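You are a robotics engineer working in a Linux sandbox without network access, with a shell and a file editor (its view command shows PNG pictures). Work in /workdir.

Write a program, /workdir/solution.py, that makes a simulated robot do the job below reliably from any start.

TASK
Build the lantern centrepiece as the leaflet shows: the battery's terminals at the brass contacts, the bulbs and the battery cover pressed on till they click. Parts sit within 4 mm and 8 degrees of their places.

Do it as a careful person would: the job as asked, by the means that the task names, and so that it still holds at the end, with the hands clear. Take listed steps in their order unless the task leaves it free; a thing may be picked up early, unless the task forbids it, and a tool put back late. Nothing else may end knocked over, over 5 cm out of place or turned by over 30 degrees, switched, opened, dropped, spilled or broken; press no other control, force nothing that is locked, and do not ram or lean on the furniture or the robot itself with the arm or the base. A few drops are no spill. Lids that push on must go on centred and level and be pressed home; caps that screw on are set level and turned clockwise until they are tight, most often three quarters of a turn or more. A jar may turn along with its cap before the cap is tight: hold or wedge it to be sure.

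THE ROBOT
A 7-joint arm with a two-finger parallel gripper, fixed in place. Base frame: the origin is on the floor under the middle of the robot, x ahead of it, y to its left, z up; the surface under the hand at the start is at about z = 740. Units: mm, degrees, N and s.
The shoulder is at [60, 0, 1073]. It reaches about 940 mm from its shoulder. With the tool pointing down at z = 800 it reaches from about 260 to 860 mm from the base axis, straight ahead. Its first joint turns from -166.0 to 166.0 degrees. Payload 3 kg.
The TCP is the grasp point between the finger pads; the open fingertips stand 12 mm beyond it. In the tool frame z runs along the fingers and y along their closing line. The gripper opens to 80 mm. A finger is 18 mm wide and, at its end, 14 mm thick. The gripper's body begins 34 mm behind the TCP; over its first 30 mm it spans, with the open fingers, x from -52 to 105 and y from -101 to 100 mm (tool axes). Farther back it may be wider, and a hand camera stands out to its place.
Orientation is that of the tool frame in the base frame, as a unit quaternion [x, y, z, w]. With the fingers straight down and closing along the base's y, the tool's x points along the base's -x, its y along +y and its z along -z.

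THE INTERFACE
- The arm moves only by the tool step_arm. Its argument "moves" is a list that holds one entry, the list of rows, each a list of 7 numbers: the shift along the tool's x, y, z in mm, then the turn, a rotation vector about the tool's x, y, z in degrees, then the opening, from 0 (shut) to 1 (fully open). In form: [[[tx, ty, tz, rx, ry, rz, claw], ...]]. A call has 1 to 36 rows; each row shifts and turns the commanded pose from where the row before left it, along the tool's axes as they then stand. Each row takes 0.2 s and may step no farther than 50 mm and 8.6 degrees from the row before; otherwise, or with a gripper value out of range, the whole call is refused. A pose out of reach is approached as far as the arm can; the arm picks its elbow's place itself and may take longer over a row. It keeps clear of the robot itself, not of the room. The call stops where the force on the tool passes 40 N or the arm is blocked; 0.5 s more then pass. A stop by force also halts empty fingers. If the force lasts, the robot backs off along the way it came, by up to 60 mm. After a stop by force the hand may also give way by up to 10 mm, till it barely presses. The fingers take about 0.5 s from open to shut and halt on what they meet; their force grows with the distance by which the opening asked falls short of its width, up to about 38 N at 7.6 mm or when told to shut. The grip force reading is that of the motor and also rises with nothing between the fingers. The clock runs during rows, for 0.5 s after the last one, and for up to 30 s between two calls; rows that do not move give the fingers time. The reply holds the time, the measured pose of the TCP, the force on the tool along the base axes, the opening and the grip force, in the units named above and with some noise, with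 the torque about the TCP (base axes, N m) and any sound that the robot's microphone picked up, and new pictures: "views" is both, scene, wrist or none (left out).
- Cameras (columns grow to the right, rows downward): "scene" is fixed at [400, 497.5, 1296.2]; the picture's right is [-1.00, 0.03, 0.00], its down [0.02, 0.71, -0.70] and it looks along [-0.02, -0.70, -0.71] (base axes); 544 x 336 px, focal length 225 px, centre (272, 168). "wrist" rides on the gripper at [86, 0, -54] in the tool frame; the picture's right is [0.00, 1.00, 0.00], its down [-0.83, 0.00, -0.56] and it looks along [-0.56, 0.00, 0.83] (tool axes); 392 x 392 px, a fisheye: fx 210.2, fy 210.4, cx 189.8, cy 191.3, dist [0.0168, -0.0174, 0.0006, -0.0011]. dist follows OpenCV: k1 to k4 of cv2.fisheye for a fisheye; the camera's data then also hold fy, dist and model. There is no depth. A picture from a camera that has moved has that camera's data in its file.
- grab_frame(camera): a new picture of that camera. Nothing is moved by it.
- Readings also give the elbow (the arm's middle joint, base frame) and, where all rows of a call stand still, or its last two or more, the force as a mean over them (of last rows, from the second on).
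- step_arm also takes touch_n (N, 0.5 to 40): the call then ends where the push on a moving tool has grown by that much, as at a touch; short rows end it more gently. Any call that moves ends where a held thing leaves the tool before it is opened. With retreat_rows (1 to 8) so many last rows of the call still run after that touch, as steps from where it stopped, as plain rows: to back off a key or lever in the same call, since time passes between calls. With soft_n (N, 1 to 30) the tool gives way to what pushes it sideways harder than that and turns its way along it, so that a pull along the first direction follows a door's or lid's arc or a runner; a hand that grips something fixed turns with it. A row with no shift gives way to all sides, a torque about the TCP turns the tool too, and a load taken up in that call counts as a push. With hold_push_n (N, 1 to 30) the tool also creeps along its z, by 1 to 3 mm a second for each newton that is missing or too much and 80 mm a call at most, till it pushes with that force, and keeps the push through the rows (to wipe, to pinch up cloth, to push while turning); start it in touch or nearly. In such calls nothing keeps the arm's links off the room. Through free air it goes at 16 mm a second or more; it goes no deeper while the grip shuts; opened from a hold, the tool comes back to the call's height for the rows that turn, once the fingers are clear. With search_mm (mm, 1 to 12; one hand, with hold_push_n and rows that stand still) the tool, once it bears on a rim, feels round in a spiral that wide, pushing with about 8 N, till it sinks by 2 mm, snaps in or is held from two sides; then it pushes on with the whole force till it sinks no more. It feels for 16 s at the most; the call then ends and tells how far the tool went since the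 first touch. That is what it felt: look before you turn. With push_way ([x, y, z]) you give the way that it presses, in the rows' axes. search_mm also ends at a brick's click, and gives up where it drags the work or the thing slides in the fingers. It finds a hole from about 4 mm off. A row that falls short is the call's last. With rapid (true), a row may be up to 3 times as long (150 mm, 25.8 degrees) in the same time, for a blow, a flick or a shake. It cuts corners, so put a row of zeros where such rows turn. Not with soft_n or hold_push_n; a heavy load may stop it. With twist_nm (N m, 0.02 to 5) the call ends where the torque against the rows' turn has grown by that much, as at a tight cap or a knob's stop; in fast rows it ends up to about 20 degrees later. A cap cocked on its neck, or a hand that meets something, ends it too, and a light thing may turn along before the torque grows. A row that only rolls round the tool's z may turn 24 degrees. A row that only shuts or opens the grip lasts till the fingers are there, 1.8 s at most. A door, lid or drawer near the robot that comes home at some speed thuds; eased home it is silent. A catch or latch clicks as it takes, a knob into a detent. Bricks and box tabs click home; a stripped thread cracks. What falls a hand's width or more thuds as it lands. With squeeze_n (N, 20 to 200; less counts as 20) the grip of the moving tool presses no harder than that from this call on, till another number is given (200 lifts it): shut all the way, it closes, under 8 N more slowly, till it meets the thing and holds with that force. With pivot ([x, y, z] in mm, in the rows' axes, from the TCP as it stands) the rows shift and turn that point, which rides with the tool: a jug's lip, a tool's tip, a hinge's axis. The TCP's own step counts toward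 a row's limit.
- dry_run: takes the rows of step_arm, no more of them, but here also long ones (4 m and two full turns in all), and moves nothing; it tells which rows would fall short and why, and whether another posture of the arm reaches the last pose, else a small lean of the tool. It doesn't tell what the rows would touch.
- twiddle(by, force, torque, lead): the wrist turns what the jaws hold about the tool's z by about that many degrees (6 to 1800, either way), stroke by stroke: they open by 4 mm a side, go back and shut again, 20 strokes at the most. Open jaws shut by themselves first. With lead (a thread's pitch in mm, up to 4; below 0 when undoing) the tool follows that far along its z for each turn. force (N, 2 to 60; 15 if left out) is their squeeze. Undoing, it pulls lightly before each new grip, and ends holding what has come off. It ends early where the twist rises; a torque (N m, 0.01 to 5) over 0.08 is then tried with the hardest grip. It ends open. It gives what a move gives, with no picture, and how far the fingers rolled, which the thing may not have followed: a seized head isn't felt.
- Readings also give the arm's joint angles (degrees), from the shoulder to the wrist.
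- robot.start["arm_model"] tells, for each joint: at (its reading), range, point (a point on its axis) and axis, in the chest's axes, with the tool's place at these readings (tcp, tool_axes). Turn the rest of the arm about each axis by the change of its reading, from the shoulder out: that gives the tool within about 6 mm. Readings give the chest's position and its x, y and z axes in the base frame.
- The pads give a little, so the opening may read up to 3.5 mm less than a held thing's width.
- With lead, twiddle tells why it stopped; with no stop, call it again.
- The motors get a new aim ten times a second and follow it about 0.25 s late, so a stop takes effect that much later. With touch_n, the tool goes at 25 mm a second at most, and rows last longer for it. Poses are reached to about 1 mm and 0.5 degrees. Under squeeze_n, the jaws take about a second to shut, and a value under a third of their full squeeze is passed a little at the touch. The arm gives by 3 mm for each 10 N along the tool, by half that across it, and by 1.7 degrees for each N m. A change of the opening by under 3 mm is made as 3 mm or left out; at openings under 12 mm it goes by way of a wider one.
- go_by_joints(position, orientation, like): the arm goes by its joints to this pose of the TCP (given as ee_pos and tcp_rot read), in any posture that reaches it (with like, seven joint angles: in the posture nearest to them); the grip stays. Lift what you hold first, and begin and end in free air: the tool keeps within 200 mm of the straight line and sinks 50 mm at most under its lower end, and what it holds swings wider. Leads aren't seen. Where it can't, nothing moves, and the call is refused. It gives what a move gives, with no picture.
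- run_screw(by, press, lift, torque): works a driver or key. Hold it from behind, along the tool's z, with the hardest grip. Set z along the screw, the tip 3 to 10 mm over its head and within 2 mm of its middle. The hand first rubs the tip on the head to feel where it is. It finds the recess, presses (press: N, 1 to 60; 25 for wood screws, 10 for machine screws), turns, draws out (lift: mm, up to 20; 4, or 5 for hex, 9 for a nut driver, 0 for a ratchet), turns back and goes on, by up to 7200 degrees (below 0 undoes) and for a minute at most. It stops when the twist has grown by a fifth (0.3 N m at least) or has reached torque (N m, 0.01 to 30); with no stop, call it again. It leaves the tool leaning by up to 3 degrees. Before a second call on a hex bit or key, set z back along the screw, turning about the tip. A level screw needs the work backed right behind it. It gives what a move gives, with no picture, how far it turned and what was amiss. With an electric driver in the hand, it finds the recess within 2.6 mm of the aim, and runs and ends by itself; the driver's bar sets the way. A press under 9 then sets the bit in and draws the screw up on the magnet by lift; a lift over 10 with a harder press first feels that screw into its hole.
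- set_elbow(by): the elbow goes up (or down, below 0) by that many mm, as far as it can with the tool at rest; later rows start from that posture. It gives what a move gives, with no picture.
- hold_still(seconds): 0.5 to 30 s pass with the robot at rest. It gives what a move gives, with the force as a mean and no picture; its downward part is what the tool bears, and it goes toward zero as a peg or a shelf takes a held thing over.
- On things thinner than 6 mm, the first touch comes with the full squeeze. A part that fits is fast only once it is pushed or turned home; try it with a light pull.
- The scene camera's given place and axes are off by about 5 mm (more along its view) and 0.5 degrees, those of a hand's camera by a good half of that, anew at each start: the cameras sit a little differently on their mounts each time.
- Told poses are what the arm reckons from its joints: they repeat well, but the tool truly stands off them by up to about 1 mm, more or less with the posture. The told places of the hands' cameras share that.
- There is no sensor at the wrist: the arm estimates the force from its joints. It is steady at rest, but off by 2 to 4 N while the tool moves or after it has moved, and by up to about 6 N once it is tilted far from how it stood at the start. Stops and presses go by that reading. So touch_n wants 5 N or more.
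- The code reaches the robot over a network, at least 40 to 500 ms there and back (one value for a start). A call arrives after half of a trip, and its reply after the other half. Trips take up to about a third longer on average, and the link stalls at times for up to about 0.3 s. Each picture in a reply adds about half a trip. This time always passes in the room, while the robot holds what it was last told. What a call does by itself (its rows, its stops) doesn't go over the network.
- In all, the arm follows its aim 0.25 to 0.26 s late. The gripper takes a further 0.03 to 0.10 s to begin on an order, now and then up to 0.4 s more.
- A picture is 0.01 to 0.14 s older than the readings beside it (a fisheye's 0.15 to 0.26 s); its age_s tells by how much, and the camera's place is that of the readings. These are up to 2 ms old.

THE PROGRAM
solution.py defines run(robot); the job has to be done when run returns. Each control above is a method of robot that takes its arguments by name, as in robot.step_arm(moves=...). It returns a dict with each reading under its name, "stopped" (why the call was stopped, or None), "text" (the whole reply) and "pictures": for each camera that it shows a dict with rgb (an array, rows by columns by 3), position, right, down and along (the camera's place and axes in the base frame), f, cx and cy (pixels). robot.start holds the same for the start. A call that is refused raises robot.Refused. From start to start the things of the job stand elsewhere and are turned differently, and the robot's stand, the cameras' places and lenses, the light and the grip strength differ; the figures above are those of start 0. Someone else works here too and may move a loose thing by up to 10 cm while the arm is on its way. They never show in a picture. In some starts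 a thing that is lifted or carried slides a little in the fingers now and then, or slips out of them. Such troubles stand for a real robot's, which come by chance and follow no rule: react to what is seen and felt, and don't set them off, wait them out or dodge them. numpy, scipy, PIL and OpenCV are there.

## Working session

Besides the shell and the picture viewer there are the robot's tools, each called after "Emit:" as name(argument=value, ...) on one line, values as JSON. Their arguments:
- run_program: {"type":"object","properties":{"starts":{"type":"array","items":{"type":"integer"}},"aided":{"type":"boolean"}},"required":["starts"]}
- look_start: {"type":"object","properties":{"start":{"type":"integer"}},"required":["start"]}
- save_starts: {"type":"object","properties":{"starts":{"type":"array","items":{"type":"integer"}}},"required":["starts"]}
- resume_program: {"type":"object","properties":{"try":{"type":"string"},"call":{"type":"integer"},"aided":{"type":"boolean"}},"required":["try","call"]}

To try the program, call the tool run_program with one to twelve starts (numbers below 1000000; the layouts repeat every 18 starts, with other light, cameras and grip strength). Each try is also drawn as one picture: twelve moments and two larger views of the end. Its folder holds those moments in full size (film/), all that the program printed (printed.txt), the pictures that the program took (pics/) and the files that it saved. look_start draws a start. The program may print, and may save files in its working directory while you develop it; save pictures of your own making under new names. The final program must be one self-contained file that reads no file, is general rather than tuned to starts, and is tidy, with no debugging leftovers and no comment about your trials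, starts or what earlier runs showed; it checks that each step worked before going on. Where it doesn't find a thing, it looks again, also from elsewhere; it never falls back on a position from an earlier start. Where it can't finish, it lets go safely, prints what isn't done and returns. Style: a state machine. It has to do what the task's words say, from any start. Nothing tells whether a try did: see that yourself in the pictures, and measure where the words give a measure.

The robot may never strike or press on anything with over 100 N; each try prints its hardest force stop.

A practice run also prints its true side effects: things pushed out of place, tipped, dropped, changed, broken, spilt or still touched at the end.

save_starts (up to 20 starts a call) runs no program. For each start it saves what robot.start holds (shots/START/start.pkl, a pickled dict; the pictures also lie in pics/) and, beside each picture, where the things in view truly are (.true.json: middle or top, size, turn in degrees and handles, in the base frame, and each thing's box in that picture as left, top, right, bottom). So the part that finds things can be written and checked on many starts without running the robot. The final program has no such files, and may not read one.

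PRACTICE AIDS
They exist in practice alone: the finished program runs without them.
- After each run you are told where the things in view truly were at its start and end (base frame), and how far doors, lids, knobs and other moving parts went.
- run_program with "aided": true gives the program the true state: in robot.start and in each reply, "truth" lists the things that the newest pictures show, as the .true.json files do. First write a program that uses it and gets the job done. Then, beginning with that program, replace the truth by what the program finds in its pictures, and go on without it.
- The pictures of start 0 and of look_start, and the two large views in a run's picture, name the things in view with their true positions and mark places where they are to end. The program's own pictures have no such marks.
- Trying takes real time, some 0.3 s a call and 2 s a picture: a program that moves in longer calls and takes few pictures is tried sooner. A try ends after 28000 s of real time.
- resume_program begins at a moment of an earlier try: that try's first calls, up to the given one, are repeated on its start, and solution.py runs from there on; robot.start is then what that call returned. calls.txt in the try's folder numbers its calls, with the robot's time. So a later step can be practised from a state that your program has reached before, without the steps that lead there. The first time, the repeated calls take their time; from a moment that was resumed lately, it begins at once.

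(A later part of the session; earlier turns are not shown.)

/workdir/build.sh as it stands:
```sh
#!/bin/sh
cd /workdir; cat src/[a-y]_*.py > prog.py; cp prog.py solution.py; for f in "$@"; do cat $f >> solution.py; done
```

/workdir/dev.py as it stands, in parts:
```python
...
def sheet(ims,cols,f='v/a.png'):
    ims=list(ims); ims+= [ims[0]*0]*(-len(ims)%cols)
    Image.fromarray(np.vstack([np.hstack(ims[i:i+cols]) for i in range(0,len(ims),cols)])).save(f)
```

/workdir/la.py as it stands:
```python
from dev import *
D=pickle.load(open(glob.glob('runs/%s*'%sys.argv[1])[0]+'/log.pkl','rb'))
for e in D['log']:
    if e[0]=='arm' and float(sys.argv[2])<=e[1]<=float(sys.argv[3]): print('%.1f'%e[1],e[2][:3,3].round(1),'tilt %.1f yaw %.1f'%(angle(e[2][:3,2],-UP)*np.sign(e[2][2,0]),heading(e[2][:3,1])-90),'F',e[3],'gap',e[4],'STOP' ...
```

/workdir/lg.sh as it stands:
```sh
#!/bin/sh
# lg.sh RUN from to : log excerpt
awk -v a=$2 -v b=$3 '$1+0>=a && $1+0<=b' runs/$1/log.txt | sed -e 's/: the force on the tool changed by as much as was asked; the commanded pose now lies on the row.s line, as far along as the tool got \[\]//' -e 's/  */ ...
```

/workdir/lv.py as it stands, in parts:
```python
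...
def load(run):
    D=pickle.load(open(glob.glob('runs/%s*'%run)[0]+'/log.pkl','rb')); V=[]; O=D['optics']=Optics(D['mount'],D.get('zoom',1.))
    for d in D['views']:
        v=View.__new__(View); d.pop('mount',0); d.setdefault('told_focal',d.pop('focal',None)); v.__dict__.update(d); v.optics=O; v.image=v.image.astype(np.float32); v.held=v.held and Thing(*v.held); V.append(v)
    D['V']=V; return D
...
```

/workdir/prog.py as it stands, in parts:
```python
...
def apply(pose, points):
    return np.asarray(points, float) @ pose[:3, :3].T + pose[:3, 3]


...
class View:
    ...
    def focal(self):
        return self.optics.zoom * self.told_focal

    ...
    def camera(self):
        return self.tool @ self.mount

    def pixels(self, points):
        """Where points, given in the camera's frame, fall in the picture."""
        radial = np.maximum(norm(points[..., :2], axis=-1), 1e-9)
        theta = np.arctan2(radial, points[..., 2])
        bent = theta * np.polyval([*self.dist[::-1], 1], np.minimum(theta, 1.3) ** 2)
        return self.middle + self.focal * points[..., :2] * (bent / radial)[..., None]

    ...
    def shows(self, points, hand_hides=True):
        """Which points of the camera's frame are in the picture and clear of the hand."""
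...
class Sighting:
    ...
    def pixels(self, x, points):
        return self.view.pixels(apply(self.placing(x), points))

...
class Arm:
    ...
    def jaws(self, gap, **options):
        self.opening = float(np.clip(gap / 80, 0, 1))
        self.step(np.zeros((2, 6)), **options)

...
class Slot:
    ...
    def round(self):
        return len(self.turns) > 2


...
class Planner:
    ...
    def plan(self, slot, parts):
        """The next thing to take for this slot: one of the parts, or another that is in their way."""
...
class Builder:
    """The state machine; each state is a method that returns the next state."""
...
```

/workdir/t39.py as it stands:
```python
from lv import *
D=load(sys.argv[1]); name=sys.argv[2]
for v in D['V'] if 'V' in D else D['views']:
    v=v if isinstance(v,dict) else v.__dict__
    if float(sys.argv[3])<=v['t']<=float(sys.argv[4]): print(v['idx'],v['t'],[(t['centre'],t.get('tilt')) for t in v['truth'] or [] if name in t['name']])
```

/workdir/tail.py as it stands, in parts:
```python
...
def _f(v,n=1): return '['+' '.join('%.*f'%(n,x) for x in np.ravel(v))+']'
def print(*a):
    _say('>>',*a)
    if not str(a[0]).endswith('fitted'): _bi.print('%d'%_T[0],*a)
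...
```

```bash
cd /workdir && export OMP_NUM_THREADS=1 OPENBLAS_NUM_THREADS=1 && python3 la.py 020_start80 490 504 | cut -c1-110; ./lg.sh 020_start80 484 504 200; grep -h "heard" runs/020_start8[06]/log.txt | cut -c1-230 | head -16; echo; ./lg.sh 020_start87 350 372 200; ./lg.sh 020_start87 425 445 200
```

```text
490.9 [388.9 158.1 852.3] tilt 0.4 yaw 48.2 F [-1.   1.9  2.4] gap 0.0  
493.7 [388.7 157.9 840.5] tilt -0.3 yaw 48.3 F [-1.   2.3  7.1] gap 0.0 STOP 
494.9 [388.7 158.  840.5] tilt -0.3 yaw 48.3 F [-1.   2.4  6.5] gap 0.0  
496.0 [389.  158.2 840.4] tilt -0.3 yaw 48.3 F [-0.8  2.5  8.4] gap 0.0  
497.1 [389.9 158.6 840.1] tilt -0.3 yaw 48.3 F [-1.3  2.4 13.9] gap 0.0  
498.2 [390.2 158.6 840. ] tilt -0.4 yaw 48.3 F [-1.5  2.4 15.1] gap 0.0  
499.4 [389.5 158.6 839.1] tilt -0.4 yaw 48.3 F [-1.5  2.1 15.2] gap 0.0  
500.5 [388.6 158.4 839.5] tilt -0.3 yaw 48.3 F [-1.3  2.   6.5] gap 0.0  
501.7 [388.5 158.4 839.6] tilt 0.2 yaw 48.3 F [-1.3  2.   3.5] gap 0.0  
503.0 [388.4 158.4 869.2] tilt -0.3 yaw 48.3 F [-0.4  1.2  2.6] gap 0.0  
 484.7 loc follow_foot foot [67] [-0.06 -0.26 -0.52 0 0 -0.01] sup [0.74]
 484.7 loc standing_proud bulb [67] [0.11 0 0.06 0 0 -0.01] sup [0.78]
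 484.7 loc standing_proud bulb [67] [-0.20 0.76 -0.97 0 0 0] sup [0.78]
 484.7 loc standing_proud bulb [67] [-0.38 1.18 -1.07 0 0 0] sup [0.48]
 484.7 PRESS call 277 bulb
 484.7 >> pressing the bulb home
 493.7 ! stopped in row 10 [388.7 157.9 840.5] F [-1.0 2.3 7.1] gap 0.0
 499.4 ! None ['heard: snap'] [389.5 158.6 839.1] F [-1.5 2.1 15.2] gap 0.0
 194.9    ! None ['heard: snap'] [532.6 111.4 786.1] F [-3.2 -3.3 15.3] gap 31.5
 499.4    ! None ['heard: snap'] [389.5 158.6 839.1] F [-1.5 2.1 15.2] gap 0.0
 584.8    ! None ['heard: snap'] [671.3 173.0 839.2] F [-1.2 0.9 15.3] gap 0.0
 638.1    ! None ['heard: snap'] [459.3 151.2 838.3] F [-1.5 -0.4 11.7] gap 15.0
 727.5    ! None ['heard: snap'] [601.1 168.8 864.1] F [-0.2 0.6 16.0] gap 0.0
 779.4    ! None ['heard: snap'] [529.9 172.6 857.3] F [0.0 0.0 17.0] gap 15.3
 192.8    ! None ['heard: snap'] [406.8 -248.1 785.5] F [-2.0 0.1 12.1] gap 13.5
 476.6    ! None ['heard: snap'] [260.8 -235.0 838.6] F [-0.7 -1.3 16.2] gap 0.0
 521.7    ! None ['heard: snap'] [538.3 -161.3 810.3] F [-2.7 -0.9 11.7] gap 15.4
 592.6    ! None ['heard: snap'] [328.0 -214.7 864.2] F [-0.1 0.3 13.4] gap 0.0
 672.0    ! None ['heard: snap'] [462.1 -178.5 864.2] F [-0.4 -0.3 13.3] gap 0.0
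 754.5    ! None ['heard: snap'] [401.5 -204.9 863.6] F [-0.1 -1.1 12.7] gap 14.6

 352.0 hold medium stem [54] [0.42 -0.07 0.18 0 0.08 0] sup 0.56 gap 26.7
 352.0 sag medium stem 54 [0.7 -0.1 2.1 0.0 -0.1 -0.0] sup 0.74
 352.0 >> the medium stem has slid in the fingers
 353.4 CARRY call 202 medium stem
 355.5 hold medium stem [55] [-0.25 -0.04 -0.03 0.01 -0.10 0] sup 0.73 gap 26.7
 355.5 loc follow_foot foot [55] [0.07 -0.17 0.02 0 0 0.06] sup [0.85]
 355.5 INSERT call 204 medium stem
 358.4 hold medium stem [56] [-0.13 -0.05 0.01 0.01 -0.10 -0.01] sup 0.75 gap 26.7
 358.4 loc follow_foot foot [56] [-0.13 0.04 0.17 0 0 0.01] sup [0.84]
 365.7 ! stopped in row 17 [430.3 41.9 820.6] F [-1.5 -0.6 2.2] gap 26.7
 368.5 CHECK call 212 medium stem
 370.9 loc follow_foot foot [57] [0.01 0.21 0.12 0 0 -0.01] sup [0.82]
 370.9 loc standing_proud medium stem [57] [-0.03 0.11 0.19 0 0 0] sup [0.79]
 370.9 loc standing_proud medium stem [57] [0.15 -0.04 -0.72 0 0 0] sup [0.48]
 370.9 loc standing_proud medium stem [57] [-0.07 0.02 0.37 0 0 0] sup [0.39]
 370.9 >> medium stem fitted
 370.9 CHOOSE call 214 medium stem
 370.9 plan long stem [851 417 794] cost 12 tilt -42 
 370.9 APPROACH call 214 long stem
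 429.9 loc found_again bulb [64] [-0.16 0.10 0 0 0 -0.29] sup [0.82]
 432.9 loc approach bulb [64, 65] [-0.05 -0.27 0 0 0 -0.72] sup [0.82 0.12]
 434.4 >> the bulb is not where it was seen
 434.4 SEARCH call 250 bulb
```

Emit:
run_program(starts=[70], aided=true)

```text
start 70: the program ran to its end; ended at 1138 s after 705 calls; force stops 0; side effects: none; picture: runs/021_start70/film.png
truly, at the start (base frame, mm): oak centrepiece foot middle [501.0, 199.0, 754.0], turned -74.0 degrees; short stem middle [708.0, 345.0, 769.0], turned -167.0 degrees; small white lantern middle [787.0, -204.0, 763.0], turned -79.0 degrees; medium stem middle [477.0, 509.0, 781.0], turned 43.0 degrees; small yellow lantern middle [403.0, -48.0, 763.0], turned 90.0 degrees; long stem middle [646.0, 414.0, 794.0], turned -66.0 degrees; small red lantern middle [661.0, -6.0, 763.0], turned -69.0 degrees; medium stem middle [821.0, 416.0, 781.0], turned -150.0 degrees; small yellow lantern middle [813.0, -55.0, 763.0], turned -41.0 degrees; short stem middle [682.0, 616.0, 769.0], turned 162.0 degrees; small white lantern middle [533.0, -117.0, 763.0], turned -5.0 degrees; block battery middle [736.0, 81.0, 748.0], turned -98.0 degrees; lantern bulb middle [643.0, 337.0, 748.0], turned 38.0 degrees; lantern bulb middle [511.0, 436.0, 748.0], turned 21.0 degrees; lantern bulb middle [607.0, 569.0, 748.0], turned 75.0 degrees; lantern bulb middle [625.0, 487.0, 748.0], turned -33.0 degrees
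truly, at the end (base frame, mm): oak centrepiece foot middle [502.0, 199.0, 754.0], turned -74.0 degrees; small white lantern middle [571.0, 72.0, 821.0], turned -20.0 degrees; medium stem middle [511.0, 274.0, 789.0], turned 16.0 degrees; small yellow lantern middle [550.0, 139.0, 846.0], turned 149.0 degrees; long stem middle [531.0, 208.0, 802.0], turned -85.0 degrees; small red lantern middle [532.0, 207.0, 871.0], turned 6.0 degrees; medium stem middle [550.0, 140.0, 789.0], turned 19.0 degrees; small yellow lantern middle [511.0, 274.0, 846.0], turned 6.0 degrees; short stem middle [570.0, 72.0, 777.0], turned -63.0 degrees; small white lantern middle [492.0, 342.0, 821.0], turned 56.0 degrees; battery cover middle [480.0, 193.0, 776.0], turned 106.0 degrees
710 bulb put aside
824 bulb put aside
1136 The centrepiece is built.
```

```bash
cd /workdir && cat > drop.py <<'E'

# ======== development: let go of parts on the way, to practise the recovery ========
_P=dict(battery=.8,cover=.8); _PO=.25; _MAXD=6
_D=dict(rng=None,left=None,n=0,seen=Counter(),b=None)
_g=Builder.grasp
def _grasp(self):
    if _D['rng'] is None: _D['rng']=np.random.default_rng(int(self.arm.robot.start['pictures']['wrist']['rgb'].astype(int).sum()))
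    k=self.plan.part.kind; r=_D['rng']; _D['b']=self
    p=_P.get(k,_PO)*(0 if _D['seen'][k] and k in _P else 1)
    _D['left']=int(r.integers(1,7)) if r.random()<p and _D['n']<_MAXD else None
    return _g(self)
Builder.grasp=_grasp
_ch=Builder.check_hold
def _check(self):
    if self.bench.held and _D['left'] is not None:
        _D['left']-=1
        if _D['left']<=0:
            _D['left']=None; _D['n']+=1; _D['seen'][self.bench.held.kind]+=1
            print('TEST DROP',self.bench.held.kind,_f(self.arm.pose[:3,3],0))
            self.arm.jaws(self.arm.gap+14); self.arm.jaws(0)
    _ch(self)
Builder.check_hold=_check
_ins=Builder.insert
def _insert(self):
    _D['left']=None; return _ins(self)
Builder.insert=_insert
E
./build.sh tail.py drop.py
```

```text
(no output)
```

Emit:
run_program(starts=[90,92,93,94], aided=true)

```text
start 90: the program ran to its end; ended at 704 s after 624 calls; force stops 0; side effects: none; picture: runs/022_start90/film.png
truly, at the start (base frame, mm): oak centrepiece foot middle [552.0, -107.0, 754.0], turned 22.0 degrees; short stem middle [470.0, 43.0, 769.0], turned 165.0 degrees; small white lantern middle [669.0, -479.0, 763.0], turned 95.0 degrees; medium stem middle [548.0, 126.0, 781.0], turned 84.0 degrees; small yellow lantern middle [528.0, -299.0, 763.0], turned 146.0 degrees; long stem middle [806.0, 295.0, 794.0], turned -37.0 degrees; small red lantern middle [615.0, -321.0, 763.0], turned 90.0 degrees; medium stem middle [540.0, 247.0, 781.0], turned -90.0 degrees; small yellow lantern middle [786.0, -303.0, 763.0], turned 155.0 degrees; short stem middle [474.0, 159.0, 769.0], turned -131.0 degrees; small white lantern middle [491.0, -442.0, 763.0], turned -42.0 degrees; block battery middle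 [775.0, -148.0, 748.0], turned -107.0 degrees; lantern bulb middle [631.0, 60.0, 748.0], turned 38.0 degrees; lantern bulb middle [598.0, 290.0, 748.0], turned 164.0 degrees; lantern bulb middle [450.0, 366.0, 748.0], turned 177.0 degrees; lantern bulb middle [663.0, 268.0, 748.0], turned -72.0 degrees
truly, at the end (base frame, mm): oak centrepiece foot middle [552.0, -107.0, 754.0], turned 22.0 degrees; small white lantern middle [669.0, -479.0, 763.0], turned 95.0 degrees; small yellow lantern middle [528.0, -299.0, 763.0], turned 146.0 degrees; long stem middle [806.0, 295.0, 794.0], turned -37.0 degrees; small red lantern middle [615.0, -321.0, 763.0], turned 90.0 degrees; small yellow lantern middle [786.0, -303.0, 763.0], turned 155.0 degrees; small white lantern middle [491.0, -442.0, 763.0], turned -42.0 degrees
127 TEST DROP battery [682 -144 859]
129 carry: the battery is no longer between the fingers

start 92: the program ran to its end; ended at 752 s after 591 calls; force stops 0; side effects: none; picture: runs/022_start92/film.png
truly, at the start (base frame, mm): oak centrepiece foot middle [465.0, 116.0, 754.0], turned 176.0 degrees; short stem middle [676.0, 282.0, 769.0], turned -126.0 degrees; small white lantern middle [649.0, -253.0, 763.0], turned -128.0 degrees; medium stem middle [733.0, 296.0, 781.0], turned 180.0 degrees; small yellow lantern middle [525.0, -28.0, 763.0], turned 180.0 degrees; long stem middle [518.0, 611.0, 794.0], turned -114.0 degrees; small red lantern middle [600.0, -54.0, 763.0], turned 90.0 degrees; medium stem middle [819.0, 443.0, 781.0], turned 178.0 degrees; small yellow lantern middle [674.0, -136.0, 763.0], turned -59.0 degrees; short stem middle [516.0, 243.0, 769.0], turned -139.0 degrees; small white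 lantern middle [447.0, -225.0, 763.0], turned 38.0 degrees; block battery middle [727.0, 18.0, 748.0], turned 2.0 degrees; lantern bulb middle [609.0, 239.0, 748.0], turned 20.0 degrees; lantern bulb middle [432.0, 373.0, 748.0], turned 26.0 degrees; lantern bulb middle [496.0, 457.0, 748.0], turned 19.0 degrees; lantern bulb middle [572.0, 343.0, 748.0], turned -165.0 degrees
truly, at the end (base frame, mm): oak centrepiece foot middle [465.0, 116.0, 754.0], turned 176.0 degrees; short stem middle [676.0, 282.0, 769.0], turned -126.0 degrees; small white lantern middle [649.0, -253.0, 763.0], turned -128.0 degrees; medium stem middle [733.0, 296.0, 781.0], turned 180.0 degrees; small yellow lantern middle [525.0, -28.0, 763.0], turned 180.0 degrees; long stem middle [518.0, 611.0, 794.0], turned -114.0 degrees; small red lantern middle [600.0, -54.0, 763.0], turned 90.0 degrees; medium stem middle [819.0, 443.0, 781.0], turned 178.0 degrees; small yellow lantern middle [674.0, -136.0, 763.0], turned -59.0 degrees; short stem middle [516.0, 243.0, 769.0], turned -139.0 degrees; small white lantern middle [447.0, -225.0, 763.0], turned 38.0 degrees; block battery middle [611.0, 99.0, 776.0], turned 90.0 degrees; lantern bulb middle [609.0, 239.0, 748.0], turned 20.0 degrees; lantern bulb middle [432.0, 373.0, 748.0], turned 26.0 degrees; lantern bulb middle [496.0, 457.0, 748.0], turned 19.0 degrees; lantern bulb middle [572.0, 343.0, 748.0], turned -165.0 degrees
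134 TEST DROP battery [610 99 860]
137 carry: the battery is no longer between the fingers

start 93: the program ran to its end; ended at 944 s after 778 calls; force stops 0; side effects: none; picture: runs/022_start93/film.png
truly, at the start (base frame, mm): oak centrepiece foot middle [605.0, 138.0, 754.0], turned -99.0 degrees; short stem middle [606.0, 574.0, 769.0], turned -60.0 degrees; small white lantern middle [810.0, -115.0, 763.0], turned -71.0 degrees; medium stem middle [753.0, 134.0, 781.0], turned 22.0 degrees; small yellow lantern middle [610.0, -99.0, 763.0], turned -50.0 degrees; long stem middle [712.0, 581.0, 794.0], turned -128.0 degrees; small red lantern middle [696.0, -127.0, 763.0], turned -100.0 degrees; medium stem middle [759.0, 243.0, 781.0], turned 17.0 degrees; small yellow lantern middle [791.0, -258.0, 763.0], turned 39.0 degrees; short stem middle [842.0, 190.0, 769.0], turned 159.0 degrees; small white lantern middle [700.0, -303.0, 763.0], turned 48.0 degrees; block battery middle [853.0, 68.0, 748.0], turned 101.0 degrees; lantern bulb middle [480.0, 298.0, 748.0], turned -62.0 degrees; lantern bulb middle [594.0, 360.0, 748.0], turned 16.0 degrees; lantern bulb middle [626.0, 495.0, 748.0], turned -42.0 degrees; lantern bulb middle [684.0, 383.0, 748.0], turned -97.0 degrees
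truly, at the end (base frame, mm): oak centrepiece foot middle [605.0, 138.0, 754.0], turned -99.0 degrees; short stem middle [657.0, 271.0, 777.0], turned -84.0 degrees; small white lantern middle [810.0, -115.0, 763.0], turned -71.0 degrees; medium stem middle [753.0, 134.0, 781.0], turned 22.0 degrees; small yellow lantern middle [610.0, -99.0, 763.0], turned -50.0 degrees; long stem middle [712.0, 581.0, 794.0], turned -128.0 degrees; small red lantern middle [696.0, -127.0, 763.0], turned -100.0 degrees; medium stem middle [740.0, 24.0, 781.0], turned 15.0 degrees; small yellow lantern middle [791.0, -258.0, 763.0], turned 39.0 degrees; short stem middle [925.0, 309.0, 751.0], turned -140.0 degrees; small white lantern middle [700.0, -303.0, 763.0], turned 48.0 degrees; lantern bulb middle [480.0, 298.0, 748.0], turned -62.0 degrees; lantern bulb middle [594.0, 360.0, 748.0], turned 16.0 degrees; lantern bulb middle [626.0, 495.0, 748.0], turned -42.0 degrees; lantern bulb middle [684.0, 383.0, 748.0], turned -97.0 degrees; lantern bulb middle [734.0, 467.0, 748.0], turned -92.0 degrees
124 TEST DROP battery [852 67 869]
127 grasp: the battery is no longer between the fingers
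219 medium stem put aside
238 TEST DROP short stem [841 191 896]
240 grasp: the short stem is no longer between the fingers

start 94: the program ran to its end; ended at 1087 s after 754 calls; force stops 0; side effects: none; picture: runs/022_start94/film.png
truly, at the start (base frame, mm): oak centrepiece foot middle [442.0, 150.0, 754.0], turned -179.0 degrees; short stem middle [639.0, 320.0, 769.0], turned -59.0 degrees; small white lantern middle [557.0, -214.0, 763.0], turned -134.0 degrees; medium stem middle [617.0, 562.0, 781.0], turned 179.0 degrees; small yellow lantern middle [491.0, -49.0, 763.0], turned 36.0 degrees; long stem middle [426.0, 355.0, 794.0], turned -83.0 degrees; small red lantern middle [753.0, -99.0, 763.0], turned 107.0 degrees; medium stem middle [665.0, 385.0, 781.0], turned -136.0 degrees; small yellow lantern middle [722.0, -238.0, 763.0], turned 127.0 degrees; short stem middle [751.0, 119.0, 769.0], turned -24.0 degrees; small white lantern middle [351.0, -202.0, 763.0], turned -42.0 degrees; block battery middle [635.0, -58.0, 748.0], turned -134.0 degrees; lantern bulb middle [438.0, 259.0, 748.0], turned -74.0 degrees; lantern bulb middle [460.0, 408.0, 748.0], turned -29.0 degrees; lantern bulb middle [383.0, 434.0, 748.0], turned -161.0 degrees; lantern bulb middle [580.0, 241.0, 754.0], turned 56.0 degrees
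truly, at the end (base frame, mm): small white lantern middle [557.0, -214.0, 763.0], turned -134.0 degrees; small red lantern middle [753.0, -99.0, 763.0], turned 107.0 degrees; small yellow lantern middle [722.0, -238.0, 763.0], turned 127.0 degrees; small white lantern middle [351.0, -202.0, 763.0], turned -42.0 degrees
290 TEST DROP battery [634 -57 770]
293 grasp: the battery is no longer between the fingers
371 TEST DROP cover [710 205 774]
374 grasp: the cover is no longer between the fingers
418 the cover has slid in the fingers
425 the cover has slid in the fingers
437 insert: the cover is no longer between the fingers
```

```bash
cd /workdir && export OMP_NUM_THREADS=1 OPENBLAS_NUM_THREADS=1 && python3 t39.py 022_start90 'block' 125 200 | head -4; python3 t39.py 022_start92 'block' 130 200 | head -3;  python3 t39.py 022_start93 'block' 124 200 | head -3; python3 t39.py 022_start93 'short' 238 260 | head -3; python3 t39.py 022_start94 'block' 288 300 | head -3; python3 t39.py 022_start94 'cover' 350 470; ./lg.sh 022_start94 100 300 130 | grep -v " loc "; ./lg.sh 022_start94 365 450 150
```

```text
24 136.3 [([714.0, -127.0, 765.0], 87)]
25 139.4 [([714.0, -127.0, 765.0], 87)]
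26 141.9 [([714.0, -127.0, 765.0], 87)]
27 149.8 [([714.0, -127.0, 765.0], 87)]
22 131.6 [([727.0, 18.0, 861.0], 0)]
23 144.2 [([611.0, 99.0, 776.0], 0)]
24 147.7 [([611.0, 99.0, 776.0], 0)]
21 135.4 [([847.0, 68.0, 748.0], 0)]
22 138.0 [([847.0, 68.0, 748.0], 0)]
23 140.8 [([847.0, 68.0, 748.0], 0)]
36 246.7 [([606.0, 574.0, 769.0], 0), ([925.0, 309.0, 751.0], 78)]
37 249.3 [([606.0, 574.0, 769.0], 0), ([925.0, 309.0, 751.0], 78)]
38 252.8 [([606.0, 574.0, 769.0], 0), ([925.0, 309.0, 751.0], 78)]
63 351.1 [([711.0, 205.0, 750.0], 0)]
64 359.7 [([711.0, 205.0, 750.0], 0)]
65 363.0 [([711.0, 205.0, 750.0], 0)]
66 383.2 []
67 386.5 []
68 389.6 []
69 397.4 [([711.0, 204.0, 750.0], 0)]
70 401.0 [([711.0, 204.0, 750.0], 0)]
71 412.5 []
72 418.7 []
73 421.6 []
74 425.0 []
75 429.2 []
76 432.5 []
77 444.6 []
78 447.9 []
79 451.4 []
80 462.2 [([442.0, 173.0, 777.0], 0)]
81 466.4 [([442.0, 173.0, 777.0], 0)]
82 469.9 [([442.0, 173.0, 777.0], 0)]
 191.3 map foot[442 151 753] leaflet[930 207 874] yellow lantern[721 -237 763] yellow lantern[490 -48 763] red lantern[753 -98 763
 191.3 cpu 50
 191.3 CHOOSE call 84 
 191.3 SEARCH call 84 battery
 264.1 map foot[442 151 753] leaflet[930 207 874] yellow lantern[722 -237 763] yellow lantern[490 -48 763] red lantern[753 -98 763
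 264.1 cpu 7
 264.1 CHOOSE call 117 battery
 264.1 plan battery [635 -56 747] cost 5 tilt 0 
 264.1 APPROACH call 117 battery
 281.8 GRASP call 122 battery
 290.7 >> TEST DROP battery [634 -57 770]
 293.8 >> grasp: the battery is no longer between the fingers
 293.8 RECOVER call 129 battery
 298.4 SEARCH call 131 battery
 371.2 >> TEST DROP cover [710 205 774]
 374.0 >> grasp: the cover is no longer between the fingers
 374.0 RECOVER call 173 cover
 378.6 SEARCH call 175 cover
 389.6 map foot[442 150 753] leaflet[930 207 874] yellow lantern[722 -237 763] yellow lantern[491 -48 763] red lantern[753 -97 763] holder[719 410 749
 389.6 CHOOSE call 181 cover
 389.6 plan cover [710 204 751] cost 3 tilt 10 
 389.6 APPROACH call 181 cover
 397.4 loc found_again cover [69] [1.01 0.58 0.02 0 0 0.23] sup [0.77]
 401.0 loc approach cover [69, 70] [-0.09 -0.01 0.07 0 0 0.07] sup [0.77 0.67]
 401.0 GRASP call 186 cover
 412.5 hold cover [71] [-0.10 -0.05 -0.24 0.02 0.06 0] sup 0.83 gap 13.7
 412.5 CARRY call 193 cover
 418.7 hold cover [72] [0.23 0.04 0.09 0 0.01 -0.01] sup 0.29 gap 13.3
 418.7 sag cover 72 [-0.8 0.0 5.9 0.0 0.0 0.0] sup 0.60
 418.7 >> the cover has slid in the fingers
 418.7 CARRY call 196 cover
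 421.6 hold cover [73] [0.06 0.01 -0.06 0.02 -0.01 0.01] sup 0.56 gap 13.3
 421.6 loc follow_foot foot [73] [-0.01 0 0.20 0 0 0.01] sup [0.85]
 421.6 INSERT call 198 cover
 425.0 hold cover [74] [-0.12 0 -0.28 0 0.03 -0.02] sup 0.21 gap 12.9
 425.0 sag cover 74 [-2.2 -0.0 7.0 0.0 -0.1 -0.0] sup 0.61
 425.0 >> the cover has slid in the fingers
 426.7 CARRY call 201 cover
 429.2 hold cover [75] [-0.04 -0.04 -0.24 0.02 -0.06 0] sup 0.51 gap 12.9
 429.2 loc follow_foot foot [75] [0.12 0.02 0.14 0 0 0.01] sup [0.85]
 429.2 INSERT call 203 cover
 432.5 hold cover [76] [-0.11 -0.02 -0.19 0.01 -0.08 0] sup 0.46 gap 12.9
 432.5 loc follow_foot foot [76] [0.08 -0.02 0.33 0 0 0.01] sup [0.82]
 437.6 ! stopped in row 4: the held thing left the tool; the commanded pose is now the measured one [] [441.6 173.6 800.9] F [0.1 1.1 0.6] gap 0.0
 437.6 >> insert: the cover is no longer between the fingers
 437.6 RECOVER call 209 cover
 441.7 SEARCH call 211 cover
```

```bash
cd /workdir && export OMP_NUM_THREADS=1 OPENBLAS_NUM_THREADS=1 && cat dev.py | head -60; cat > t42.py <<'E'
"""t42.py RUN:view:x,y,z ... crops"""
from lv import *
ims=[]; C={}
for a in sys.argv[1:]:
    r,i,p=a.split(':'); D=C.get(r) or C.setdefault(r,load(r)); v=D['V'][int(i)]; p=np.array(p.split(','),float)
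    c=v.pixels(apply(inv(v.camera),p)); h=int(v.focal[0]*70/norm(p-v.camera[:3,3]))
    im=cv2.getRectSubPix(v.image,(2*h,2*h),tuple(map(float,c))); im=cv2.resize(im,(300,300),interpolation=cv2.INTER_CUBIC).clip(0,255).astype(np.uint8)
    cv2.putText(im,r[-2:]+':'+i,(4,16),0,.55,(255,255,0),2); ims.append(im)
sheet(ims,4)
E
python3 - <<'E'
from lv import *
D=load('022_start94'); p=np.array([635,-58,748.])
print([(v.idx,round(norm(p-v.camera[:3,3]))) for v in D['V'][:56] if v.shows(apply(inv(v.camera),p)[None])[0] and norm(p-v.camera[:3,3])<380])
E
```

```text
import glob,json,sys,time,pickle
import numpy as np, cv2
from PIL import Image
from prog import *
import prog
np.set_printoptions(suppress=True,precision=2,linewidth=220)
def pic(f):
    d=json.load(open(f.replace('.png','.json'))); d['rgb']=np.array(Image.open(f).convert('RGB')); return d
def rundir(s): return glob.glob('runs/00[89]_start%d'%s)[0]
def survey(s,mount=MOUNT): return [View(pic(f),80,Optics(mount)) for f in sorted(glob.glob(rundir(s)+'/pics/*wrist.png'))]
NAME={'oak centrepiece foot':'foot','block battery':'battery','battery cover':'cover','lantern bulb':'bulb','stem holder':'holder'}
def thing(t):
    k=NAME.get(t['name'],t['name'].replace('small ','')); c=np.array(t['centre'])
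    if k=='bulb' and t['tilt']>45: return Thing(k,shift(c[0],c[1],748)@turn(z=t['yaw'])@turn(y=90)@shift(z=-14.5))
    if k=='leaflet': return Thing(k,shift(c[0],c[1],740)@turn(z=t['yaw'])@shift(y=-95))
    return Thing(k,shift(c[0],c[1],740)@turn(z=t['yaw']))
def truth(s): return [thing(t) for t in json.load(open(rundir(s)+'/data.json'))['truth']]
def draw(view,sightings,x=None,size=400,gamma=.7,box=None):
    uv=np.vstack([view.pixels(apply(s.placing(x),s.points)) for s in sightings])
    if len(uv)==0: return np.zeros((size,size,3),np.uint8)
    m=(uv.min(0)+uv.max(0))/2; h=max(25,np.abs(uv-m).max()*1.15)
    if box: m,h=np.array(box[:2]),box[2]
    k=size/2/h
    im=cv2.warpAffine(view.image,np.array([[k,0,size/2-k*m[0]],[0,k,size/2-k*m[1]]]),(size,size),flags=cv2.INTER_CUBIC)
    im=(255*(im.clip(0,255)/255.)**gamma).astype(np.uint8)
    for s in sightings:
        p=view.pixels(apply(s.placing(x),s.points)); e=np.full(len(p),9.); e[s.clear]=abs(s.errors(x))
        for q,ee in zip((p-m)*k+size/2,e): cv2.circle(im,tuple(np.round(q).astype(int)),1,(0,255,0) if ee<.8 else (255,0,0) if ee<9 else (0,80,255),-1)
    return im
def show(t,view,others=(),**k):
    b=inv(view.camera); s=Sighting(view,t.shape,lambda x:b@t.pose,others); s.measure(None,1.5); return draw(view,[s],**k)
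def sheet(ims,cols,f='v/a.png'):
    ims=list(ims); ims+= [ims[0]*0]*(-len(ims)%cols)
    Image.fromarray(np.vstack([np.hstack(ims[i:i+cols]) for i in range(0,len(ims),cols)])).save(f)
[(3, 371), (12, 342), (13, 349), (18, 375), (19, 342), (32, 361), (33, 335), (34, 373), (40, 367), (48, 376), (49, 336), (50, 364), (53, 193), (54, 130), (55, 340)]
```

```bash
cd /workdir && export OMP_NUM_THREADS=1 OPENBLAS_NUM_THREADS=1 && python3 t42.py 022_start94:{12,13,19,3}:635,-58,748 022_start90:{24,25,26}:714,-127,765 022_start92:{23,24}:611,99,776 022_start93:37:925,309,751 022_start94:{78,80}:442,173,777
```

```text
(no output)
```

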